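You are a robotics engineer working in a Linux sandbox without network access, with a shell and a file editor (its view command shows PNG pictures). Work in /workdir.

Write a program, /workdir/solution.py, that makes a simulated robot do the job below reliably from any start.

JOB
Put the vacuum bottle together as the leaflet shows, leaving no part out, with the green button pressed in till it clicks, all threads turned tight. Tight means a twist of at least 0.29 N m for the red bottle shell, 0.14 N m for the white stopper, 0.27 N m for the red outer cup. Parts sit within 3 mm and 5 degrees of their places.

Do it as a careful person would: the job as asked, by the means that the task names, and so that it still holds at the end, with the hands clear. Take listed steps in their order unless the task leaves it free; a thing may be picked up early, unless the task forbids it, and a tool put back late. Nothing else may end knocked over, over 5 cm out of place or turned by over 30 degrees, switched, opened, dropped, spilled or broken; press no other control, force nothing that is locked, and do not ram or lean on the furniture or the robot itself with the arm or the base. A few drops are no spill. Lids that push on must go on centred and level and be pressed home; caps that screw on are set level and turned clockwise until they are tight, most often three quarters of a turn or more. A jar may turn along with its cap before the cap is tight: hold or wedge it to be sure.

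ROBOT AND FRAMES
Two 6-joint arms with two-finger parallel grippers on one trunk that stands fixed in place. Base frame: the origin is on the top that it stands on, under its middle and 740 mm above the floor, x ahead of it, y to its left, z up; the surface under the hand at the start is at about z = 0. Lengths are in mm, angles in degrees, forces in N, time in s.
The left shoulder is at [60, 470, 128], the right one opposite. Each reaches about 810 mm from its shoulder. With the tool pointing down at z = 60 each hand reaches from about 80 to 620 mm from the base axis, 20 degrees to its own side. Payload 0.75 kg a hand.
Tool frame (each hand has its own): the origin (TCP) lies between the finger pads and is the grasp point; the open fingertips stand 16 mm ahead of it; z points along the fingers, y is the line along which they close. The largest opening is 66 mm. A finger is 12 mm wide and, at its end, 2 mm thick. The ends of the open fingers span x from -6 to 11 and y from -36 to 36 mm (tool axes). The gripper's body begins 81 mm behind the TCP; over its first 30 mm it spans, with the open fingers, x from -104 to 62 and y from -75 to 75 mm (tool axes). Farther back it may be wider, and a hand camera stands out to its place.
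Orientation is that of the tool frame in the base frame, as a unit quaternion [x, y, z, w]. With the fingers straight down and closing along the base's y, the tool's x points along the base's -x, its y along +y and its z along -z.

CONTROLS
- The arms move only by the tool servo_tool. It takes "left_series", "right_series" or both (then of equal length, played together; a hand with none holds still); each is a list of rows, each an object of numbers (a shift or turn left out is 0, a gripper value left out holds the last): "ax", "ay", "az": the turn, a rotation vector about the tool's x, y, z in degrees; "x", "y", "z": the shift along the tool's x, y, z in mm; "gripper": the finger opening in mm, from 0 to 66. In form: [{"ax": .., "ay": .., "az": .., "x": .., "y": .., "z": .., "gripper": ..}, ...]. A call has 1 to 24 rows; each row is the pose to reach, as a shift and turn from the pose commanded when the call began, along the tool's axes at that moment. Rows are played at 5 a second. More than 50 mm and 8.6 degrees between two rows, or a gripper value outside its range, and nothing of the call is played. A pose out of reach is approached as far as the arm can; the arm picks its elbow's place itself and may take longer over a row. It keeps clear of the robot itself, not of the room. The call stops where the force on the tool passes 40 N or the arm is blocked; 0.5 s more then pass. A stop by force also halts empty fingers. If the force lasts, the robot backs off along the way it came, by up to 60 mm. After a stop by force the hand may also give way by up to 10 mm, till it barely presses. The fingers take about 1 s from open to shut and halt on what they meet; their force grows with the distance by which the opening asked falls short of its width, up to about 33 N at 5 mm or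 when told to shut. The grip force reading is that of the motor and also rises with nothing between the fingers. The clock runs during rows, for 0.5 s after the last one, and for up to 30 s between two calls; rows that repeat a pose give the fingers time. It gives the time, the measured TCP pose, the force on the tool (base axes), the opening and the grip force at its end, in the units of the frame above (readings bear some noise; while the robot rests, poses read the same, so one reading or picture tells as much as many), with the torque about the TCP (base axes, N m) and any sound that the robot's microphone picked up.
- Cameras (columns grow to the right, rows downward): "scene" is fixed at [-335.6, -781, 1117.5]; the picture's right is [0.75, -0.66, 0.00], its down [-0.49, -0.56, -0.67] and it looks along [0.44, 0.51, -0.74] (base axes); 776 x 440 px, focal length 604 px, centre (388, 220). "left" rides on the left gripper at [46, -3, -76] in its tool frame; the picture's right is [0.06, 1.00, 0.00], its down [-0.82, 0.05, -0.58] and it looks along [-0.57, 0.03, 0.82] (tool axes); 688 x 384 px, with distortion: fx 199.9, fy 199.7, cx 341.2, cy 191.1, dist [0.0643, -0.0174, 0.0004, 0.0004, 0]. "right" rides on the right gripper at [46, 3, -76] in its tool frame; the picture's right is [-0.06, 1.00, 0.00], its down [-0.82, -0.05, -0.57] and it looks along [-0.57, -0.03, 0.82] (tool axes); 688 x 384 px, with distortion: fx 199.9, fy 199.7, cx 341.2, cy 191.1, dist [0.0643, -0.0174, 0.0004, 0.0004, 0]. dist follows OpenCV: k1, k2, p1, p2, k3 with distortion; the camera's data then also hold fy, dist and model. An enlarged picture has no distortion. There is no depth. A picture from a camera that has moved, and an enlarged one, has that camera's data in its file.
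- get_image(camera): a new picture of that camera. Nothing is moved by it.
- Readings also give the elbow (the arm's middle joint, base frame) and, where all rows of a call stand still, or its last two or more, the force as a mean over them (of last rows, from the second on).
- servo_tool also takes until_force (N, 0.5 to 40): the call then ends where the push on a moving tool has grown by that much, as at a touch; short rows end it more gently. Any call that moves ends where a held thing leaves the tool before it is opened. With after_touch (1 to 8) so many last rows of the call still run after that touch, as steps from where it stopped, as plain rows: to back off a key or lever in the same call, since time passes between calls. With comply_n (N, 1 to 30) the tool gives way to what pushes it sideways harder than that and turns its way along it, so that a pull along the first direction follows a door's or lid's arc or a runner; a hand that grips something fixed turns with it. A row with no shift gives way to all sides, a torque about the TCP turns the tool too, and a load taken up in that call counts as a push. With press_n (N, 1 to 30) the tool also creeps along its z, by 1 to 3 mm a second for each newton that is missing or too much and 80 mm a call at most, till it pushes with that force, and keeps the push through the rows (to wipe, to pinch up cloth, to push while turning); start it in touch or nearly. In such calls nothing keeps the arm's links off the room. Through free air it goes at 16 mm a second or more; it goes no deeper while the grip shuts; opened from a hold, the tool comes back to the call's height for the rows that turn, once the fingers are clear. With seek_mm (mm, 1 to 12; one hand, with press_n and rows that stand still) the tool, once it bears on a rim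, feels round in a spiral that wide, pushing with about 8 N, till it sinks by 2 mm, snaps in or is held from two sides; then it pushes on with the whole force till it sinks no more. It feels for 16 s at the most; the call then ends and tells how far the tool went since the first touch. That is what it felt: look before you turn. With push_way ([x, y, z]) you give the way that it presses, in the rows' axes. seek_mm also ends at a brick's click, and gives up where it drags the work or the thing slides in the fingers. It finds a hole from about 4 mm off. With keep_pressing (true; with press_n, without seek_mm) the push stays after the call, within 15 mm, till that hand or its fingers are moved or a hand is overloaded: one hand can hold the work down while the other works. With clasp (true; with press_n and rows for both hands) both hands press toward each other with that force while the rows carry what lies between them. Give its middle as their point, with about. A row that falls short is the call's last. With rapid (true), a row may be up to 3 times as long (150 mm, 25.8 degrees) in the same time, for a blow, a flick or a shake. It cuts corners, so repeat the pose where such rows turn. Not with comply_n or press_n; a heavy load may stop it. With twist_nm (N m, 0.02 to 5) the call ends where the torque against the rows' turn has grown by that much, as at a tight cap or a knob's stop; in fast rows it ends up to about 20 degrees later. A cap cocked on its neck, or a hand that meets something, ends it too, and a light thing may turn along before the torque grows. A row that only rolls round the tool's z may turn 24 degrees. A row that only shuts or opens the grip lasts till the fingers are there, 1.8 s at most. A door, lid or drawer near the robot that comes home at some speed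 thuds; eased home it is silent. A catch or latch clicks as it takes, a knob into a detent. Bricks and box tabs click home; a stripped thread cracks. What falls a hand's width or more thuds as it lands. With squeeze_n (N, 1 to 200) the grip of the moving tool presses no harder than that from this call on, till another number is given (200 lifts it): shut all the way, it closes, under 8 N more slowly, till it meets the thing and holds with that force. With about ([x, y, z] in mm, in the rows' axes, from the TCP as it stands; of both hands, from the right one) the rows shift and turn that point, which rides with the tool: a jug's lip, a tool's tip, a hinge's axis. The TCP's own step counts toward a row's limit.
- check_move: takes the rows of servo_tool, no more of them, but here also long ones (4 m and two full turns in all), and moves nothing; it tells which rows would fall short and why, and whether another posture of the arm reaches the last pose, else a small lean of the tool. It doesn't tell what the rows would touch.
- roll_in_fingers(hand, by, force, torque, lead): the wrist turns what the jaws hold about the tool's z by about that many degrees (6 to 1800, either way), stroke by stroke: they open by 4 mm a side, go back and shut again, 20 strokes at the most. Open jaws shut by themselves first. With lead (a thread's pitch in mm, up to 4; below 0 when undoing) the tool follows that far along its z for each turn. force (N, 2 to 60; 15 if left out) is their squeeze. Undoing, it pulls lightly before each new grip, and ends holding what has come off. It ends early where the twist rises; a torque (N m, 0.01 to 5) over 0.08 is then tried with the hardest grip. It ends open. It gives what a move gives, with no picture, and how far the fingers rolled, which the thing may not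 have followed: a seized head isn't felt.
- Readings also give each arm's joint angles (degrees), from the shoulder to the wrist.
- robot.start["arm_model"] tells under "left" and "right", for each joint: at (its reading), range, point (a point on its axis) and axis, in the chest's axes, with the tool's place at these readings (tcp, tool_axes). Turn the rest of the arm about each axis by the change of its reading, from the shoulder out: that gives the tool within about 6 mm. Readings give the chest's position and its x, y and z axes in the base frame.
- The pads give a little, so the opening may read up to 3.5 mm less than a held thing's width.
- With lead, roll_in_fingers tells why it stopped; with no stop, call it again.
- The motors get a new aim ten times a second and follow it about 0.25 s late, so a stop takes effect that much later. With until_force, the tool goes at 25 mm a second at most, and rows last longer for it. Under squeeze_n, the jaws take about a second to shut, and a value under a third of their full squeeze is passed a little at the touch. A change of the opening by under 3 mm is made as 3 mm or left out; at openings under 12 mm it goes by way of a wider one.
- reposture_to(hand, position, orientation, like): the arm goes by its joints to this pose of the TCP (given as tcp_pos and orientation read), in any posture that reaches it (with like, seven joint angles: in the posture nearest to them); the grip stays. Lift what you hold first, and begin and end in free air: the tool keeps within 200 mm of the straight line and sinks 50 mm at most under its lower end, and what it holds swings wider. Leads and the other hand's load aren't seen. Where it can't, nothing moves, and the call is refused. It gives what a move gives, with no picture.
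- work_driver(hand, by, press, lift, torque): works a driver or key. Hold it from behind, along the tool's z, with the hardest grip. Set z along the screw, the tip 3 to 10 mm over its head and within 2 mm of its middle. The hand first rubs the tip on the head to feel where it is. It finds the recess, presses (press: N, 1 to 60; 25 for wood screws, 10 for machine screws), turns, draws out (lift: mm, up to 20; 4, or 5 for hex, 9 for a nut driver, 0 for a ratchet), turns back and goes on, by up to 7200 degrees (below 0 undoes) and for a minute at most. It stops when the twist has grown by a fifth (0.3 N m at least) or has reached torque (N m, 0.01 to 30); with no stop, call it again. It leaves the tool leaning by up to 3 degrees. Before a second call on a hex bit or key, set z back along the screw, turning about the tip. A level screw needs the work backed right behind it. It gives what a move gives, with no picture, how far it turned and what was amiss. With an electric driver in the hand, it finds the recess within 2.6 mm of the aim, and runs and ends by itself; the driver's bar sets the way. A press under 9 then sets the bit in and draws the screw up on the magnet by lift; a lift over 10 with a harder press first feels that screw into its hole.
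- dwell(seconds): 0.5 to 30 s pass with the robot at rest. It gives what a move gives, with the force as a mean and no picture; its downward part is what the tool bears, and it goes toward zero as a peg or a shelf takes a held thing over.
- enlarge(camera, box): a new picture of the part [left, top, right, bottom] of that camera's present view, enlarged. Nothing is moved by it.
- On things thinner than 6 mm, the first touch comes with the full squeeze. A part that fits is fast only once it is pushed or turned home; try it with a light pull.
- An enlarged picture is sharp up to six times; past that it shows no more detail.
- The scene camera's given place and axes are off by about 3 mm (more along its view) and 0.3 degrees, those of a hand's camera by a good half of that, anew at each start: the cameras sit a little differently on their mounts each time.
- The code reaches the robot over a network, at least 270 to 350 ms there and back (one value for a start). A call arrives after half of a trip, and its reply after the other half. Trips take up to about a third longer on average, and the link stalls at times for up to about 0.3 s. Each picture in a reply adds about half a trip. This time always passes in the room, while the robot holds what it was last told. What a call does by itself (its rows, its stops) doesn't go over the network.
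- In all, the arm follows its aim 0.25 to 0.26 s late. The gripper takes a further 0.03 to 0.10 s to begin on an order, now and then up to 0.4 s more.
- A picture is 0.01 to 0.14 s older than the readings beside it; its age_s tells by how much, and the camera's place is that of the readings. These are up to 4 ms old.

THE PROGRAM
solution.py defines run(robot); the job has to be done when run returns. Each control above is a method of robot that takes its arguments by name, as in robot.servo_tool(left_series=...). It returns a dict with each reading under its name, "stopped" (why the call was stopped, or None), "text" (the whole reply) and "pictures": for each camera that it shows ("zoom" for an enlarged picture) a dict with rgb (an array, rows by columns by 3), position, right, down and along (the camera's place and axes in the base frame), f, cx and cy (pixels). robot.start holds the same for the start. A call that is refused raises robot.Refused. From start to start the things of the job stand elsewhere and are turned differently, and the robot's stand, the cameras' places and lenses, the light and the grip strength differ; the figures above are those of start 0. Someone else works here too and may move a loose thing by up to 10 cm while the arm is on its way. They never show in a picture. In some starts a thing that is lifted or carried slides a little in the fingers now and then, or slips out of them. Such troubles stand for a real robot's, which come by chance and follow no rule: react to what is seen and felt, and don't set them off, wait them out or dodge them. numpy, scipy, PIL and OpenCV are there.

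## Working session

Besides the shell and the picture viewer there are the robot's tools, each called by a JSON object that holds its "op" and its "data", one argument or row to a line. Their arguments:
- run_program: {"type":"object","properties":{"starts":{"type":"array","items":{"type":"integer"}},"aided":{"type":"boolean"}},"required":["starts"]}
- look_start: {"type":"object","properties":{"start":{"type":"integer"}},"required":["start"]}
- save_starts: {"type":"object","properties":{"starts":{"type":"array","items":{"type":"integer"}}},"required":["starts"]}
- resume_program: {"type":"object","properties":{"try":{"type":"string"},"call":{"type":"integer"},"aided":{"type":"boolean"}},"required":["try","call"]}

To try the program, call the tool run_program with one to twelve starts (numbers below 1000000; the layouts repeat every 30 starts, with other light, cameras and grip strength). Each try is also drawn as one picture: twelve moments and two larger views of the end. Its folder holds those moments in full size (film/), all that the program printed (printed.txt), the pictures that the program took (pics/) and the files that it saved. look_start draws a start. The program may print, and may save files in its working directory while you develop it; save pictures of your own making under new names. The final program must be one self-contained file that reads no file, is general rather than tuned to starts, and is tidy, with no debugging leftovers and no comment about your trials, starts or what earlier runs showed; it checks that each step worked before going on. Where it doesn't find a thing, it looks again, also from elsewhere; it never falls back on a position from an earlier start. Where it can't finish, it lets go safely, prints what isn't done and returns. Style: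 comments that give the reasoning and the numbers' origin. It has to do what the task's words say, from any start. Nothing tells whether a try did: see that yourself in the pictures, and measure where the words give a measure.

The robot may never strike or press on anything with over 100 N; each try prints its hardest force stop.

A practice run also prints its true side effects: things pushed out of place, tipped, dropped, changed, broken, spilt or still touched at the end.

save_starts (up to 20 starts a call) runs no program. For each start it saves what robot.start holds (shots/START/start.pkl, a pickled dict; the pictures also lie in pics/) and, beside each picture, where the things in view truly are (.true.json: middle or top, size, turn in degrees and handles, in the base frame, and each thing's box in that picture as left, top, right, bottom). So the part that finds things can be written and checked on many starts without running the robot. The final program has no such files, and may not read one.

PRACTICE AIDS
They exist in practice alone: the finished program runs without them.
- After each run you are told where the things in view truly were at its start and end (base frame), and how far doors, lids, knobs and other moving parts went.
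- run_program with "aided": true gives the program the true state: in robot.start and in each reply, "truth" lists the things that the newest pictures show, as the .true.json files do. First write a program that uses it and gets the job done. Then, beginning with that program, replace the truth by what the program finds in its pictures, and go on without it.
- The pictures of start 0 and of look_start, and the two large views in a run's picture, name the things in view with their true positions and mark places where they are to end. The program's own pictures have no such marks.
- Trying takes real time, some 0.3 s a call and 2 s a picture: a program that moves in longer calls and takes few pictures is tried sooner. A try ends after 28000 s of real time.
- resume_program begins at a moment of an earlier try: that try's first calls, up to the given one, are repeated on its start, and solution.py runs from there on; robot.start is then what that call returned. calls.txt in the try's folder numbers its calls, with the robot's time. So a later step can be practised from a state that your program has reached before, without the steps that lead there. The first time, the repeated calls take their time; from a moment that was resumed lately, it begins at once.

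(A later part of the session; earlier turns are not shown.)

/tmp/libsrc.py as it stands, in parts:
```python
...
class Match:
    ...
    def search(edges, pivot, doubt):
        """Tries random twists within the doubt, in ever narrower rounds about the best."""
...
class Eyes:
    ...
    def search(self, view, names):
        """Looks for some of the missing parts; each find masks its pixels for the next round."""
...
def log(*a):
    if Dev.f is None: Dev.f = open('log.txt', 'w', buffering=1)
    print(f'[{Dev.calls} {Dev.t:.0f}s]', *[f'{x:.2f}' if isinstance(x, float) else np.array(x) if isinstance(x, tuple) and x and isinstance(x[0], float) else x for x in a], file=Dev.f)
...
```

{"op": "run_program", "data": {
  "starts": [2034,2035,2036,2037,2038,2039,2040,2041,2042,2043,2044,2045],
  "aided": true
}}

```text
start 2034: the program ran to its end; ended at 1470 s after 829 calls; force stops 0; side effects: none; picture: runs/049_start2034/film.png
truly, at the start (base frame, mm): orange cushion middle [197.0, 159.0, 20.0], turned -96.0 degrees; bottle liner middle [383.0, -101.0, 81.0], turned 32.0 degrees; white gasket middle [225.0, -378.0, 14.0], turned -87.0 degrees; grey bumper ring middle [345.0, -239.0, 23.0], turned -88.0 degrees; yellow carrying ring middle [511.0, 282.0, 12.0], turned -177.0 degrees; tea strainer middle [471.0, -181.0, 30.0], turned 94.0 degrees; cream inner cup middle [429.0, 29.0, 30.0], turned -114.0 degrees; red bottle shell middle [363.0, 139.0, 51.0], turned 178.0 degrees; white stopper middle [57.0, 274.0, 15.0], turned -108.0 degrees; green pouring button middle [288.0, -438.0, 15.0], turned -176.0 degrees; red outer cup middle [394.0, -395.0, 41.0], turned -63.0 degrees; bottle foot middle [308.0, 10.0, 18.0], turned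 -90.0 degrees; bottle work board middle [363.0, 10.0, 10.0], turned -90.0 degrees; leaflet middle [659.0, 1.0, 133.0], turned -89.0 degrees
truly, at the end (base frame, mm): orange cushion middle [310.0, 18.0, 28.0], turned -92.0 degrees; bottle liner middle [310.0, 18.0, 98.0], turned -170.0 degrees; grey bumper ring middle [311.0, 18.0, 31.0], turned -60.0 degrees; yellow carrying ring middle [305.0, 3.0, 155.0], turned -107.0 degrees; cream inner cup middle [310.0, 18.0, 198.0], turned -67.0 degrees; red bottle shell middle [310.0, 18.0, 102.0], turned -143.0 degrees; red outer cup middle [310.0, 18.0, 191.0], turned -4.0 degrees; yellow teacloth middle [307.0, -554.0, 26.0], its own corners [[310.0, -523.0, 1.0], [400.0, -596.0, 1.0], [336.0, -497.0, 1.0], [192.0, -566.0, 1.0]], 17% lying open
The bottle is put together.

start 2035: the program ran to its end; ended at 1438 s after 810 calls; force stops 0; side effects: none; picture: runs/049_start2035/film.png
truly, at the start (base frame, mm): orange cushion middle [221.0, 133.0, 20.0], turned 147.0 degrees; bottle liner middle [466.0, -214.0, 81.0], turned 73.0 degrees; white gasket middle [221.0, -307.0, 14.0], turned 2.0 degrees; grey bumper ring middle [371.0, -324.0, 23.0], turned 3.0 degrees; yellow carrying ring middle [387.0, 347.0, 12.0], turned 121.0 degrees; tea strainer middle [402.0, -88.0, 30.0], turned 36.0 degrees; cream inner cup middle [442.0, 64.0, 30.0], turned -137.0 degrees; red bottle shell middle [398.0, 160.0, 94.0], turned -90.0 degrees; white stopper middle [77.0, 234.0, 15.0], turned 59.0 degrees; green pouring button middle [294.0, -318.0, 15.0], turned 66.0 degrees; red outer cup middle [513.0, -473.0, 41.0], turned -59.0 degrees; bottle foot middle [308.0, -40.0, 18.0], turned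 -90.0 degrees; bottle work board middle [363.0, -40.0, 10.0], turned -90.0 degrees; leaflet middle [662.0, -48.0, 133.0], turned -91.0 degrees
truly, at the end (base frame, mm): bottle liner middle [305.0, -39.0, 98.0], turned 48.0 degrees; grey bumper ring middle [304.0, -39.0, 31.0], turned 6.0 degrees; yellow carrying ring middle [296.0, -52.0, 155.0], turned -124.0 degrees; tea strainer middle [305.0, -38.0, 176.0], turned -152.0 degrees; cream inner cup middle [305.0, -38.0, 198.0], turned -141.0 degrees; red bottle shell middle [305.0, -39.0, 102.0], turned -137.0 degrees; red outer cup middle [305.0, -39.0, 191.0], turned -21.0 degrees; yellow teacloth middle [307.0, -604.0, 26.0], its own corners [[310.0, -573.0, 1.0], [400.0, -646.0, 1.0], [336.0, -547.0, 1.0], [192.0, -616.0, 1.0]], 17% lying open
The bottle is put together.

start 2036: the program ran to its end; ended at 1612 s after 861 calls; force stops 0; side effects: none; picture: runs/049_start2036/film.png
truly, at the start (base frame, mm): orange cushion middle [255.0, 79.0, 20.0], turned -93.0 degrees; bottle liner middle [318.0, -210.0, 81.0], turned -90.0 degrees; white gasket middle [219.0, -344.0, 14.0], turned -90.0 degrees; grey bumper ring middle [418.0, -330.0, 23.0], turned -90.0 degrees; yellow carrying ring middle [339.0, 338.0, 12.0], turned -35.0 degrees; tea strainer middle [390.0, -235.0, 30.0], turned -105.0 degrees; cream inner cup middle [462.0, -57.0, 30.0], turned 107.0 degrees; red bottle shell middle [399.0, 109.0, 51.0], turned -44.0 degrees; green pouring button middle [289.0, -463.0, 15.0], turned -49.0 degrees; red outer cup middle [430.0, -433.0, 41.0], turned 151.0 degrees; bottle foot middle [308.0, -40.0, 18.0], turned -90.0 degrees; bottle work board middle [363.0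, -40.0, 10.0], turned -90.0 degrees; leaflet middle [656.0, -40.0, 133.0], turned -90.0 degrees
truly, at the end (base frame, mm): orange cushion middle [306.0, -46.0, 28.0], turned -89.0 degrees; bottle liner middle [306.0, -46.0, 98.0], turned -87.0 degrees; white gasket middle [307.0, -46.0, 155.0], turned -123.0 degrees; grey bumper ring middle [307.0, -46.0, 31.0], turned -69.0 degrees; yellow carrying ring middle [305.0, -61.0, 155.0], turned -99.0 degrees; tea strainer middle [307.0, -45.0, 176.0], turned -85.0 degrees; cream inner cup middle [307.0, -46.0, 198.0], turned 131.0 degrees; red bottle shell middle [306.0, -46.0, 102.0], turned 35.0 degrees; red outer cup middle [306.0, -46.0, 191.0], turned -162.0 degrees; yellow teacloth middle [307.0, -604.0, 26.0], its own corners [[310.0, -573.0, 1.0], [400.0, -646.0, 1.0], [336.0, -547.0, 1.0], [192.0, -616.0, 1.0]], 17% lying open
cushion: the hand was stopped
button: it lies otherwise than was thought
The bottle is put together.

start 2037: the program ran to its end; ended at 1372 s after 802 calls; force stops 0; side effects: none; picture: runs/049_start2037/film.png
truly, at the start (base frame, mm): orange cushion middle [293.0, 218.0, 20.0], turned -168.0 degrees; bottle liner middle [318.0, -110.0, 81.0], turned -90.0 degrees; white gasket middle [205.0, -364.0, 14.0], turned -80.0 degrees; grey bumper ring middle [477.0, -168.0, 23.0], turned 3.0 degrees; yellow carrying ring middle [400.0, 423.0, 12.0], turned -107.0 degrees; cream inner cup middle [506.0, 54.0, 30.0], turned 158.0 degrees; red bottle shell middle [480.0, 242.0, 51.0], turned -64.0 degrees; white stopper middle [90.0, 331.0, 15.0], turned 40.0 degrees; green pouring button middle [278.0, -198.0, 15.0], turned 92.0 degrees; red outer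 cup middle [563.0, -355.0, 38.0], turned 177.0 degrees; bottle foot middle [308.0, 60.0, 18.0], turned -90.0 degrees; bottle work board middle [363.0, 60.0, 10.0], turned -90.0 degrees; leaflet middle [656.0, 60.0, 133.0], turned -90.0 degrees
truly, at the end (base frame, mm): orange cushion middle [308.0, 63.0, 28.0], turned -173.0 degrees; bottle liner middle [308.0, 63.0, 98.0], turned -145.0 degrees; grey bumper ring middle [309.0, 63.0, 31.0], turned 39.0 degrees; yellow carrying ring middle [305.0, 48.0, 155.0], turned -101.0 degrees; red bottle shell middle [308.0, 63.0, 102.0], turned -18.0 degrees; red outer cup middle [308.0, 63.0, 192.0], turned -158.0 degrees; yellow teacloth middle [307.0, -504.0, 26.0], its own corners [[310.0, -473.0, 1.0], [400.0, -546.0, 1.0], [336.0, -447.0, 1.0], [192.0, -516.0, 1.0]], 17% lying open
The bottle is put together.

start 2038: the program ran to its end; ended at 1551 s after 935 calls; force stops 0; side effects: none; picture: runs/049_start2038/film.png
truly, at the start (base frame, mm): orange cushion middle [194.0, -71.0, 20.0], turned -14.0 degrees; bottle liner middle [318.0, -110.0, 81.0], turned -90.0 degrees; white gasket middle [201.0, -191.0, 14.0], turned 25.0 degrees; grey bumper ring middle [370.0, -265.0, 23.0], turned -120.0 degrees; yellow carrying ring middle [491.0, 410.0, 12.0], turned 123.0 degrees; tea strainer middle [305.0, 230.0, 30.0], turned 74.0 degrees; cream inner cup middle [469.0, 64.0, 30.0], turned -141.0 degrees; red bottle shell middle [422.0, 257.0, 51.0], turned -135.0 degrees; white stopper middle [215.0, 357.0, 23.0], turned 115.0 degrees; green pouring button middle [310.0, -380.0, 15.0], turned 134.0 degrees; red outer cup middle [448.0, -400.0, 39.0], turned -123.0 degrees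; bottle foot middle [308.0, 60.0, 18.0], turned -90.0 degrees; bottle work board middle [363.0, 60.0, 10.0], turned -90.0 degrees; leaflet middle [656.0, 60.0, 133.0], turned -90.0 degrees; yellow teacloth middle [307.0, -504.0, 26.0], its own corners [[310.0, -473.0, 1.0], [400.0, -546.0, 1.0], [336.0, -447.0, 1.0], [192.0, -516.0, 1.0]], 17% lying open
truly, at the end (base frame, mm): bottle liner middle [301.0, 65.0, 98.0], turned -106.0 degrees; grey bumper ring middle [301.0, 65.0, 31.0], turned -74.0 degrees; yellow carrying ring middle [297.0, 50.0, 155.0], turned -104.0 degrees; tea strainer middle [301.0, 64.0, 176.0], turned 27.0 degrees; red bottle shell middle [301.0, 65.0, 102.0], turned 28.0 degrees; white stopper middle [301.0, 65.0, 192.0], turned 34.0 degrees; red outer cup middle [301.0, 65.0, 191.0], turned 20.0 degrees; yellow teacloth middle [307.0, -504.0, 26.0], its own corners [[310.0, -473.0, 1.0], [400.0, -546.0, 1.0], [336.0, -447.0, 1.0], [192.0, -516.0, 1.0]], 17% lying open
The bottle is put together.

start 2039: the program ran to its end; ended at 1394 s after 827 calls; force stops 0; side effects: none; picture: runs/049_start2039/film.png
truly, at the start (base frame, mm): orange cushion middle [196.0, 132.0, 20.0], turned 97.0 degrees; bottle liner middle [384.0, -129.0, 81.0], turned -17.0 degrees; white gasket middle [211.0, -226.0, 14.0], turned 72.0 degrees; grey bumper ring middle [364.0, -287.0, 23.0], turned -26.0 degrees; yellow carrying ring middle [426.0, 434.0, 12.0], turned 116.0 degrees; tea strainer middle [467.0, -205.0, 30.0], turned 74.0 degrees; cream inner cup middle [427.0, -30.0, 30.0], turned 173.0 degrees; red bottle shell middle [394.0, 127.0, 51.0], turned -21.0 degrees; white stopper middle [203.0, 363.0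, 23.0], turned 167.0 degrees; green pouring button middle [289.0, -406.0, 15.0], turned -143.0 degrees; red outer cup middle [560.0, -359.0, 38.0], turned 159.0 degrees; bottle foot middle [308.0, 10.0, 18.0], turned -90.0 degrees; bottle work board middle [363.0, 10.0, 10.0], turned -90.0 degrees; leaflet middle [657.0, 84.0, 133.0], turned -90.0 degrees
truly, at the end (base frame, mm): orange cushion middle [307.0, 17.0, 28.0], turned 130.0 degrees; bottle liner middle [307.0, 17.0, 98.0], turned -14.0 degrees; white gasket middle [307.0, 17.0, 155.0], turned 63.0 degrees; grey bumper ring middle [306.0, 17.0, 31.0], turned -27.0 degrees; yellow carrying ring middle [300.0, 2.0, 155.0], turned -111.0 degrees; red bottle shell middle [306.0, 17.0, 102.0], turned 34.0 degrees; white stopper middle [306.0, 17.0, 192.0], turned -3.0 degrees; red outer cup middle [306.0, 17.0, 192.0], turned -169.0 degrees; yellow teacloth middle [307.0, -554.0, 26.0], its own corners [[310.0, -523.0, 1.0], [400.0, -596.0, 1.0], [336.0, -497.0, 1.0], [192.0, -566.0, 1.0]], 17% lying open
The bottle is put together.

start 2040: the program ran to its end; ended at 1367 s after 790 calls; force stops 0; side effects: none; picture: runs/049_start2040/film.png
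truly, at the start (base frame, mm): orange cushion middle [301.0, 72.0, 20.0], turned 68.0 degrees; bottle liner middle [442.0, -216.0, 81.0], turned 105.0 degrees; white gasket middle [197.0, -400.0, 14.0], turned -178.0 degrees; grey bumper ring middle [418.0, -330.0, 23.0], turned -90.0 degrees; yellow carrying ring middle [348.0, 329.0, 12.0], turned 74.0 degrees; tea strainer middle [452.0, -37.0, 30.0], turned -147.0 degrees; cream inner cup middle [458.0, 30.0, 30.0], turned -90.0 degrees; red bottle shell middle [427.0, 138.0, 51.0], turned 0.0 degrees; white stopper middle [231.0, 284.0, 23.0], turned 32.0 degrees; green pouring button middle [293.0, -393.0, 15.0], turned -80.0 degrees; red outer cup middle [547.0, -416.0, 41.0], turned 175.0 degrees; bottle foot middle [308.0, -40.0, 18.0], turned -90.0 degrees; bottle work board middle [363.0, -40.0, 10.0], turned -90.0 degrees; leaflet middle [658.0, -47.0, 133.0], turned -90.0 degrees
truly, at the end (base frame, mm): orange cushion middle [305.0, -47.0, 28.0], turned 78.0 degrees; bottle liner middle [304.0, -47.0, 98.0], turned 11.0 degrees; grey bumper ring middle [305.0, -47.0, 31.0], turned -34.0 degrees; yellow carrying ring middle [300.0, -62.0, 155.0], turned -107.0 degrees; cream inner cup middle [304.0, -47.0, 198.0], turned -79.0 degrees; red bottle shell middle [304.0, -46.0, 102.0], turned -17.0 degrees; white stopper middle [304.0, -46.0, 192.0], turned 61.0 degrees; red outer cup middle [304.0, -46.0, 191.0], turned -161.0 degrees; yellow teacloth middle [307.0, -604.0, 26.0], its own corners [[310.0, -573.0, 1.0], [400.0, -646.0, 1.0], [336.0, -547.0, 1.0], [192.0, -616.0, 1.0]], 17% lying open
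The bottle is put together.

start 2041: the program ran to its end; ended at 1474 s after 831 calls; force stops 0; side effects: none; picture: runs/049_start2041/film.png
truly, at the start (base frame, mm): orange cushion middle [189.0, -129.0, 20.0], turned -177.0 degrees; bottle liner middle [318.0, -160.0, 81.0], turned -90.0 degrees; white gasket middle [210.0, -365.0, 14.0], turned 17.0 degrees; grey bumper ring middle [421.0, -239.0, 23.0], turned 98.0 degrees; yellow carrying ring middle [501.0, 332.0, 12.0], turned -22.0 degrees; tea strainer middle [508.0, 15.0, 30.0], turned 80.0 degrees; cream inner cup middle [443.0, 119.0, 30.0], turned 165.0 degrees; red bottle shell middle [398.0, 210.0, 94.0], turned -90.0 degrees; green pouring button middle [277.0, -378.0, 15.0], turned -26.0 degrees; red outer cup middle [515.0, -450.0, 39.0], turned 11.0 degrees; bottle foot middle [308.0, 10.0, 18.0], turned -90.0 degrees; bottle work board middle [363.0, 10.0, 10.0], turned -90.0 degrees; leaflet middle [656.0, 10.0, 133.0], turned -90.0 degrees; yellow teacloth middle [307.0, -554.0, 26.0], its own corners [[310.0, -523.0, 1.0], [400.0, -596.0, 1.0], [336.0, -497.0, 1.0], [192.0, -566.0, 1.0]], 17% lying open
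truly, at the end (base frame, mm): orange cushion middle [306.0, 15.0, 28.0], turned 115.0 degrees; bottle liner middle [305.0, 14.0, 98.0], turned -121.0 degrees; grey bumper ring middle [306.0, 14.0, 31.0], turned 101.0 degrees; yellow carrying ring middle [302.0, -1.0, 155.0], turned -105.0 degrees; tea strainer middle [306.0, 14.0, 176.0], turned 40.0 degrees; cream inner cup middle [306.0, 14.0, 198.0], turned 168.0 degrees; red bottle shell middle [305.0, 14.0, 102.0], turned -153.0 degrees; red outer cup middle [305.0, 14.0, 192.0], turned 138.0 degrees; yellow teacloth middle [307.0, -554.0, 26.0], its own corners [[310.0, -523.0, 1.0], [400.0, -596.0, 1.0], [336.0, -497.0, 1.0], [192.0, -566.0, 1.0]], 17% lying open
ring: it is no longer where it was
The bottle is put together.

start 2042: the program ran to its end; ended at 1496 s after 818 calls; force stops 0; side effects: none; picture: runs/049_start2042/film.png
truly, at the start (base frame, mm): orange cushion middle [197.0, -28.0, 20.0], turned 151.0 degrees; bottle liner middle [389.0, -218.0, 81.0], turned 34.0 degrees; white gasket middle [210.0, -384.0, 14.0], turned 144.0 degrees; grey bumper ring middle [418.0, -330.0, 23.0], turned -90.0 degrees; yellow carrying ring middle [498.0, 249.0, 12.0], turned 65.0 degrees; tea strainer middle [431.0, 110.0, 30.0], turned -169.0 degrees; cream inner cup middle [479.0, -49.0, 30.0], turned 119.0 degrees; red bottle shell middle [321.0, 160.0, 51.0], turned -140.0 degrees; white stopper middle [119.0, 291.0, 15.0], turned -171.0 degrees; green pouring button middle [275.0, -404.0, 15.0], turned -95.0 degrees; red outer cup middle [478.0, -425.0, 41.0], turned -90.0 degrees; bottle foot middle [308.0, -40.0, 18.0], turned -90.0 degrees; bottle work board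 middle [363.0, -40.0, 10.0], turned -90.0 degrees; leaflet middle [656.0, -40.0, 133.0], turned -90.0 degrees; yellow teacloth middle [307.0, -604.0, 26.0], its own corners [[310.0, -573.0, 1.0], [400.0, -646.0, 1.0], [336.0, -547.0, 1.0], [192.0, -616.0, 1.0]], 17% lying open
truly, at the end (base frame, mm): orange cushion middle [308.0, -40.0, 28.0], turned 174.0 degrees; bottle liner middle [307.0, -39.0, 98.0], turned -35.0 degrees; grey bumper ring middle [308.0, -40.0, 31.0], turned -31.0 degrees; yellow carrying ring middle [302.0, -54.0, 155.0], turned -113.0 degrees; tea strainer middle [307.0, -40.0, 176.0], turned 143.0 degrees; red bottle shell middle [308.0, -40.0, 102.0], turned 19.0 degrees; red outer cup middle [308.0, -40.0, 191.0], turned -48.0 degrees; yellow teacloth middle [307.0, -604.0, 26.0], its own corners [[310.0, -573.0, 1.0], [400.0, -646.0, 1.0], [336.0, -547.0, 1.0], [192.0, -616.0, 1.0]], 17% lying open
The bottle is put together.

start 2043: the program ran to its end; ended at 1740 s after 999 calls; force stops 0; side effects: none; picture: runs/049_start2043/film.png
truly, at the start (base frame, mm): orange cushion middle [208.0, 172.0, 20.0], turned -132.0 degrees; bottle liner middle [435.0, -149.0, 81.0], turned 131.0 degrees; white gasket middle [206.0, -398.0, 14.0], turned 68.0 degrees; grey bumper ring middle [394.0, -334.0, 23.0], turned -60.0 degrees; yellow carrying ring middle [416.0, 383.0, 12.0], turned -77.0 degrees; tea strainer middle [505.0, 209.0, 30.0], turned 8.0 degrees; cream inner cup middle [485.0, -12.0, 30.0], turned -168.0 degrees; red bottle shell middle [401.0, 176.0, 51.0], turned -145.0 degrees; white stopper middle [159.0, 286.0, 18.0], turned -76.0 degrees; green pouring button middle [296.0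, -299.0, 15.0], turned 163.0 degrees; red outer cup middle [540.0, -394.0, 41.0], turned -164.0 degrees; bottle foot middle [308.0, 10.0, 18.0], turned -90.0 degrees; bottle work board middle [363.0, 10.0, 10.0], turned -90.0 degrees; leaflet middle [662.0, 49.0, 133.0], turned -91.0 degrees; yellow teacloth middle [307.0, -554.0, 26.0], its own corners [[310.0, -523.0, 1.0], [400.0, -596.0, 1.0], [336.0, -497.0, 1.0], [192.0, -566.0, 1.0]], 17% lying open
truly, at the end (base frame, mm): orange cushion middle [309.0, 10.0, 28.0], turned 177.0 degrees; bottle liner middle [309.0, 10.0, 98.0], turned 133.0 degrees; white gasket middle [308.0, 9.0, 155.0], turned -97.0 degrees; grey bumper ring middle [309.0, 10.0, 31.0], turned -42.0 degrees; yellow carrying ring middle [300.0, -4.0, 155.0], turned -121.0 degrees; tea strainer middle [309.0, 10.0, 176.0], turned -36.0 degrees; cream inner cup middle [308.0, 10.0, 198.0], turned 163.0 degrees; red bottle shell middle [308.0, 9.0, 102.0], turned 147.0 degrees; white stopper middle [308.0, 9.0, 192.0], turned 2.0 degrees; green pouring button middle [308.0, 9.0, 208.0], turned 173.0 degrees; red outer cup middle [308.0, 9.0, 191.0], turned -149.0 degrees; yellow teacloth middle [307.0, -554.0, 26.0], its own corners [[310.0, -523.0, 1.0], [400.0, -596.0, 1.0], [336.0, -497.0, 1.0], [192.0, -566.0, 1.0]], 17% lying open
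The bottle is put together.

start 2044: the program ran to its end; ended at 1391 s after 818 calls; force stops 0; side effects: none; picture: runs/049_start2044/film.png
truly, at the start (base frame, mm): orange cushion middle [161.0, 147.0, 17.0], turned 65.0 degrees; bottle liner middle [367.0, 204.0, 81.0], turned 97.0 degrees; white gasket middle [187.0, -222.0, 14.0], turned -84.0 degrees; grey bumper ring middle [511.0, -264.0, 23.0], turned -87.0 degrees; yellow carrying ring middle [443.0, 396.0, 12.0], turned -134.0 degrees; tea strainer middle [459.0, 2.0, 30.0], turned 19.0 degrees; cream inner cup middle [369.0, -47.0, 30.0], turned -178.0 degrees; red bottle shell middle [493.0, 240.0, 51.0], turned 87.0 degrees; white stopper middle [197.0, 342.0, 23.0], turned -115.0 degrees; green pouring button middle [298.0, -325.0, 15.0], turned -90.0 degrees; red outer cup middle [533.0, -383.0, 39.0], turned -108.0 degrees; bottle foot middle [308.0, 60.0, 18.0], turned -90.0 degrees; bottle work board middle [363.0, 60.0, 10.0], turned -90.0 degrees; leaflet middle [658.0, 94.0, 133.0], turned -90.0 degrees; yellow teacloth middle [307.0, -504.0, 26.0], its own corners [[311.0, -473.0, 1.0], [401.0, -546.0, 1.0], [336.0, -446.0, 1.0], [192.0, -516.0, 1.0]], 17% lying open
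truly, at the end (base frame, mm): orange cushion middle [313.0, 54.0, 28.0], turned -31.0 degrees; bottle liner middle [313.0, 54.0, 98.0], turned 24.0 degrees; grey bumper ring middle [312.0, 55.0, 31.0], turned -34.0 degrees; yellow carrying ring middle [308.0, 40.0, 155.0], turned -105.0 degrees; cream inner cup middle [314.0, 54.0, 198.0], turned 152.0 degrees; red bottle shell middle [313.0, 55.0, 102.0], turned 103.0 degrees; white stopper middle [313.0, 55.0, 192.0], turned 163.0 degrees; green pouring button middle [313.0, 55.0, 208.0], turned -43.0 degrees; red outer cup middle [313.0, 55.0, 192.0], turned -11.0 degrees; yellow teacloth middle [307.0, -504.0, 26.0], its own corners [[311.0, -473.0, 1.0], [401.0, -546.0, 1.0], [336.0, -446.0, 1.0], [192.0, -516.0, 1.0]], 17% lying open
The bottle is put together.

start 2045: the program ran to its end; ended at 1340 s after 788 calls; force stops 0; side effects: none; picture: runs/049_start2045/film.png
truly, at the start (base frame, mm): orange cushion middle [169.0, 286.0, 18.0], turned -127.0 degrees; bottle liner middle [318.0, -60.0, 81.0], turned -90.0 degrees; white gasket middle [224.0, -229.0, 14.0], turned -175.0 degrees; grey bumper ring middle [474.0, -126.0, 23.0], turned -102.0 degrees; yellow carrying ring middle [345.0, 517.0, 12.0], turned 156.0 degrees; tea strainer middle [500.0, 135.0, 30.0], turned 147.0 degrees; cream inner cup middle [512.0, 233.0, 30.0], turned 66.0 degrees; red bottle shell middle [454.0, 335.0, 51.0], turned 10.0 degrees; white stopper middle [202.0, 414.0, 23.0], turned -175.0 degrees; green pouring button middle [293.0, -216.0, 15.0], turned -132.0 degrees; red outer cup middle [504.0, -356.0, 38.0], turned -31.0 degrees; bottle foot middle [308.0, 110.0, 18.0],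 turned -90.0 degrees; bottle work board middle [363.0, 110.0, 10.0], turned -90.0 degrees; leaflet middle [658.0, 75.0, 133.0], turned -90.0 degrees
truly, at the end (base frame, mm): bottle liner middle [309.0, 112.0, 98.0], turned -115.0 degrees; grey bumper ring middle [309.0, 112.0, 31.0], turned -72.0 degrees; yellow carrying ring middle [303.0, 99.0, 155.0], turned -112.0 degrees; cream inner cup middle [309.0, 113.0, 198.0], turned 39.0 degrees; red bottle shell middle [309.0, 113.0, 102.0], turned 29.0 degrees; white stopper middle [309.0, 113.0, 192.0], turned 39.0 degrees; red outer cup middle [309.0, 113.0, 191.0], turned 107.0 degrees; yellow teacloth middle [307.0, -454.0, 26.0], its own corners [[310.0, -423.0, 1.0], [401.0, -496.0, 1.0], [336.0, -397.0, 1.0], [192.0, -466.0, 1.0]], 17% lying open; bottle foot middle [309.0, 113.0, 18.0], turned -110.0 degrees; bottle work board middle [363.0, 110.0, 10.0], turned -90.0 degrees
The bottle is put together.
```

```bash
cd /workdir; dev/S 49_2036 | grep -E "cushion|button" | cut -c1-160; grep -h "HOLD\b" /dev/null; for d in runs/049_*; do echo -n "$d: "; python3 - "$d" <<'EOF'
import sys,re
last={};cur=None;out=[]
for l in open(sys.argv[1]+'/log.txt'):
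    if m:=re.search(r'STEP (.*) \d+',l): cur=m[1]
    if m:=re.search(r'TURN (\d+) M (\S+)',l): last.setdefault(cur,[]).append((int(m[1]),float(m[2])))
    if 'snap' in l and 'PUSH' in l: out.append('snap:'+cur)
for k,v in last.items():
    tot=0;p=0
    for a,_ in v:
        tot+=a-p if a>p else a; p=a
    out.append(f'{k} {tot}deg max {max(x[1] for x in v):.2f}')
print(' | '.join(out))
EOF
done
```

```text
[1 0s] STEP cushion 1 
[7 16s] FOUND cushion scene camera 1.25 132.83
[18 16s] FOUND button scene camera 1.11 45.75
[25 16s] PLAN cushion 0.76 right
[38 77s] GRIP cushion 54.30 3.90
[39 79s] SETBACK cushion the hand was stopped
[41 80s] HOLD cushion False 52.40 [ 0.98 -0.17]
[47 99s] STEP cushion 2 
[48 99s] FOUND cushion scene camera 1.24 133.54
[51 99s] PLAN cushion 0.79 right
[64 130s] GRIP cushion 54.00 5.30
[66 132s] HOVER cushion 0.12 0.00
[69 137s] PECK cushion 12 [0. 0. 0.]
[79 152s] HOLD cushion False 54.30 [0.88 0.85]
[79 152s] DOWN? cushion [ 1.28 -6.98 0.39]
[87 171s] ON SEAT? cushion 0.86 0.23 0.23
[87 171s] SEATED? cushion [0.86 0.23 0.23]
[624 1169s] STEP button 1 
[627 1169s] PLAN button 0.53 right
[630 1178s] GONE button button 1.00 -0.95
[631 1178s] FOUND button right camera 0.71 29.05
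[632 1178s] SETBACK button it lies otherwise than was thought
[634 1188s] STEP button 2 
[641 1197s] PLAN button 4.31 right
[650 1211s] GRIP button 16.30 27.90
[652 1213s] HOVER button 0.07 2.00
[655 1221s] PECK button 5 [0. 0. 0.]
[664 1232s] DOWN? button [0.28 2.62 0.51]
[671 1248s] ON SEAT? button 0.51 0.78 0.23
[671 1248s] PRESS button 0.63 ('right',) (-15,)
[690 1290s] SEATED? button [ 0.83 -0.08 0.74]
runs/049_start2034: snap:button | shell 960deg max 0.52 | stopper 720deg max 0.27 | outer cup 740deg max 0.62
runs/049_start2035: snap:button | shell 740deg max 0.54 | stopper 720deg max 0.27 | outer cup 746deg max 0.59
runs/049_start2036: snap:button | shell 738deg max 0.55 | stopper 720deg max 0.27 | outer cup 740deg max 0.52
runs/049_start2037: snap:button | shell 786deg max 0.50 | stopper 720deg max 0.28 | outer cup 752deg max 0.53
runs/049_start2038: snap:button | shell 752deg max 0.49 | stopper 740deg max 0.48 | outer cup 740deg max 0.65
runs/049_start2039: snap:button | shell 732deg max 0.51 | stopper 720deg max 0.27 | outer cup 740deg max 0.51
runs/049_start2040: snap:button | shell 806deg max 0.54 | stopper 720deg max 0.26 | outer cup 740deg max 0.68
runs/049_start2041: snap:button | shell 758deg max 0.51 | stopper 720deg max 0.30 | outer cup 746deg max 0.58
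runs/049_start2042: snap:button | shell 812deg max 0.58 | stopper 726deg max 0.57 | outer cup 740deg max 0.72
runs/049_start2043: snap:button | shell 718deg max 0.49 | stopper 740deg max 0.55 | outer cup 740deg max 0.71
runs/049_start2044: snap:button | shell 772deg max 0.50 | stopper 740deg max 0.30 | outer cup 740deg max 0.55
runs/049_start2045: snap:button | shell 732deg max 0.54 | stopper 740deg max 0.55 | outer cup 740deg max 0.68
```

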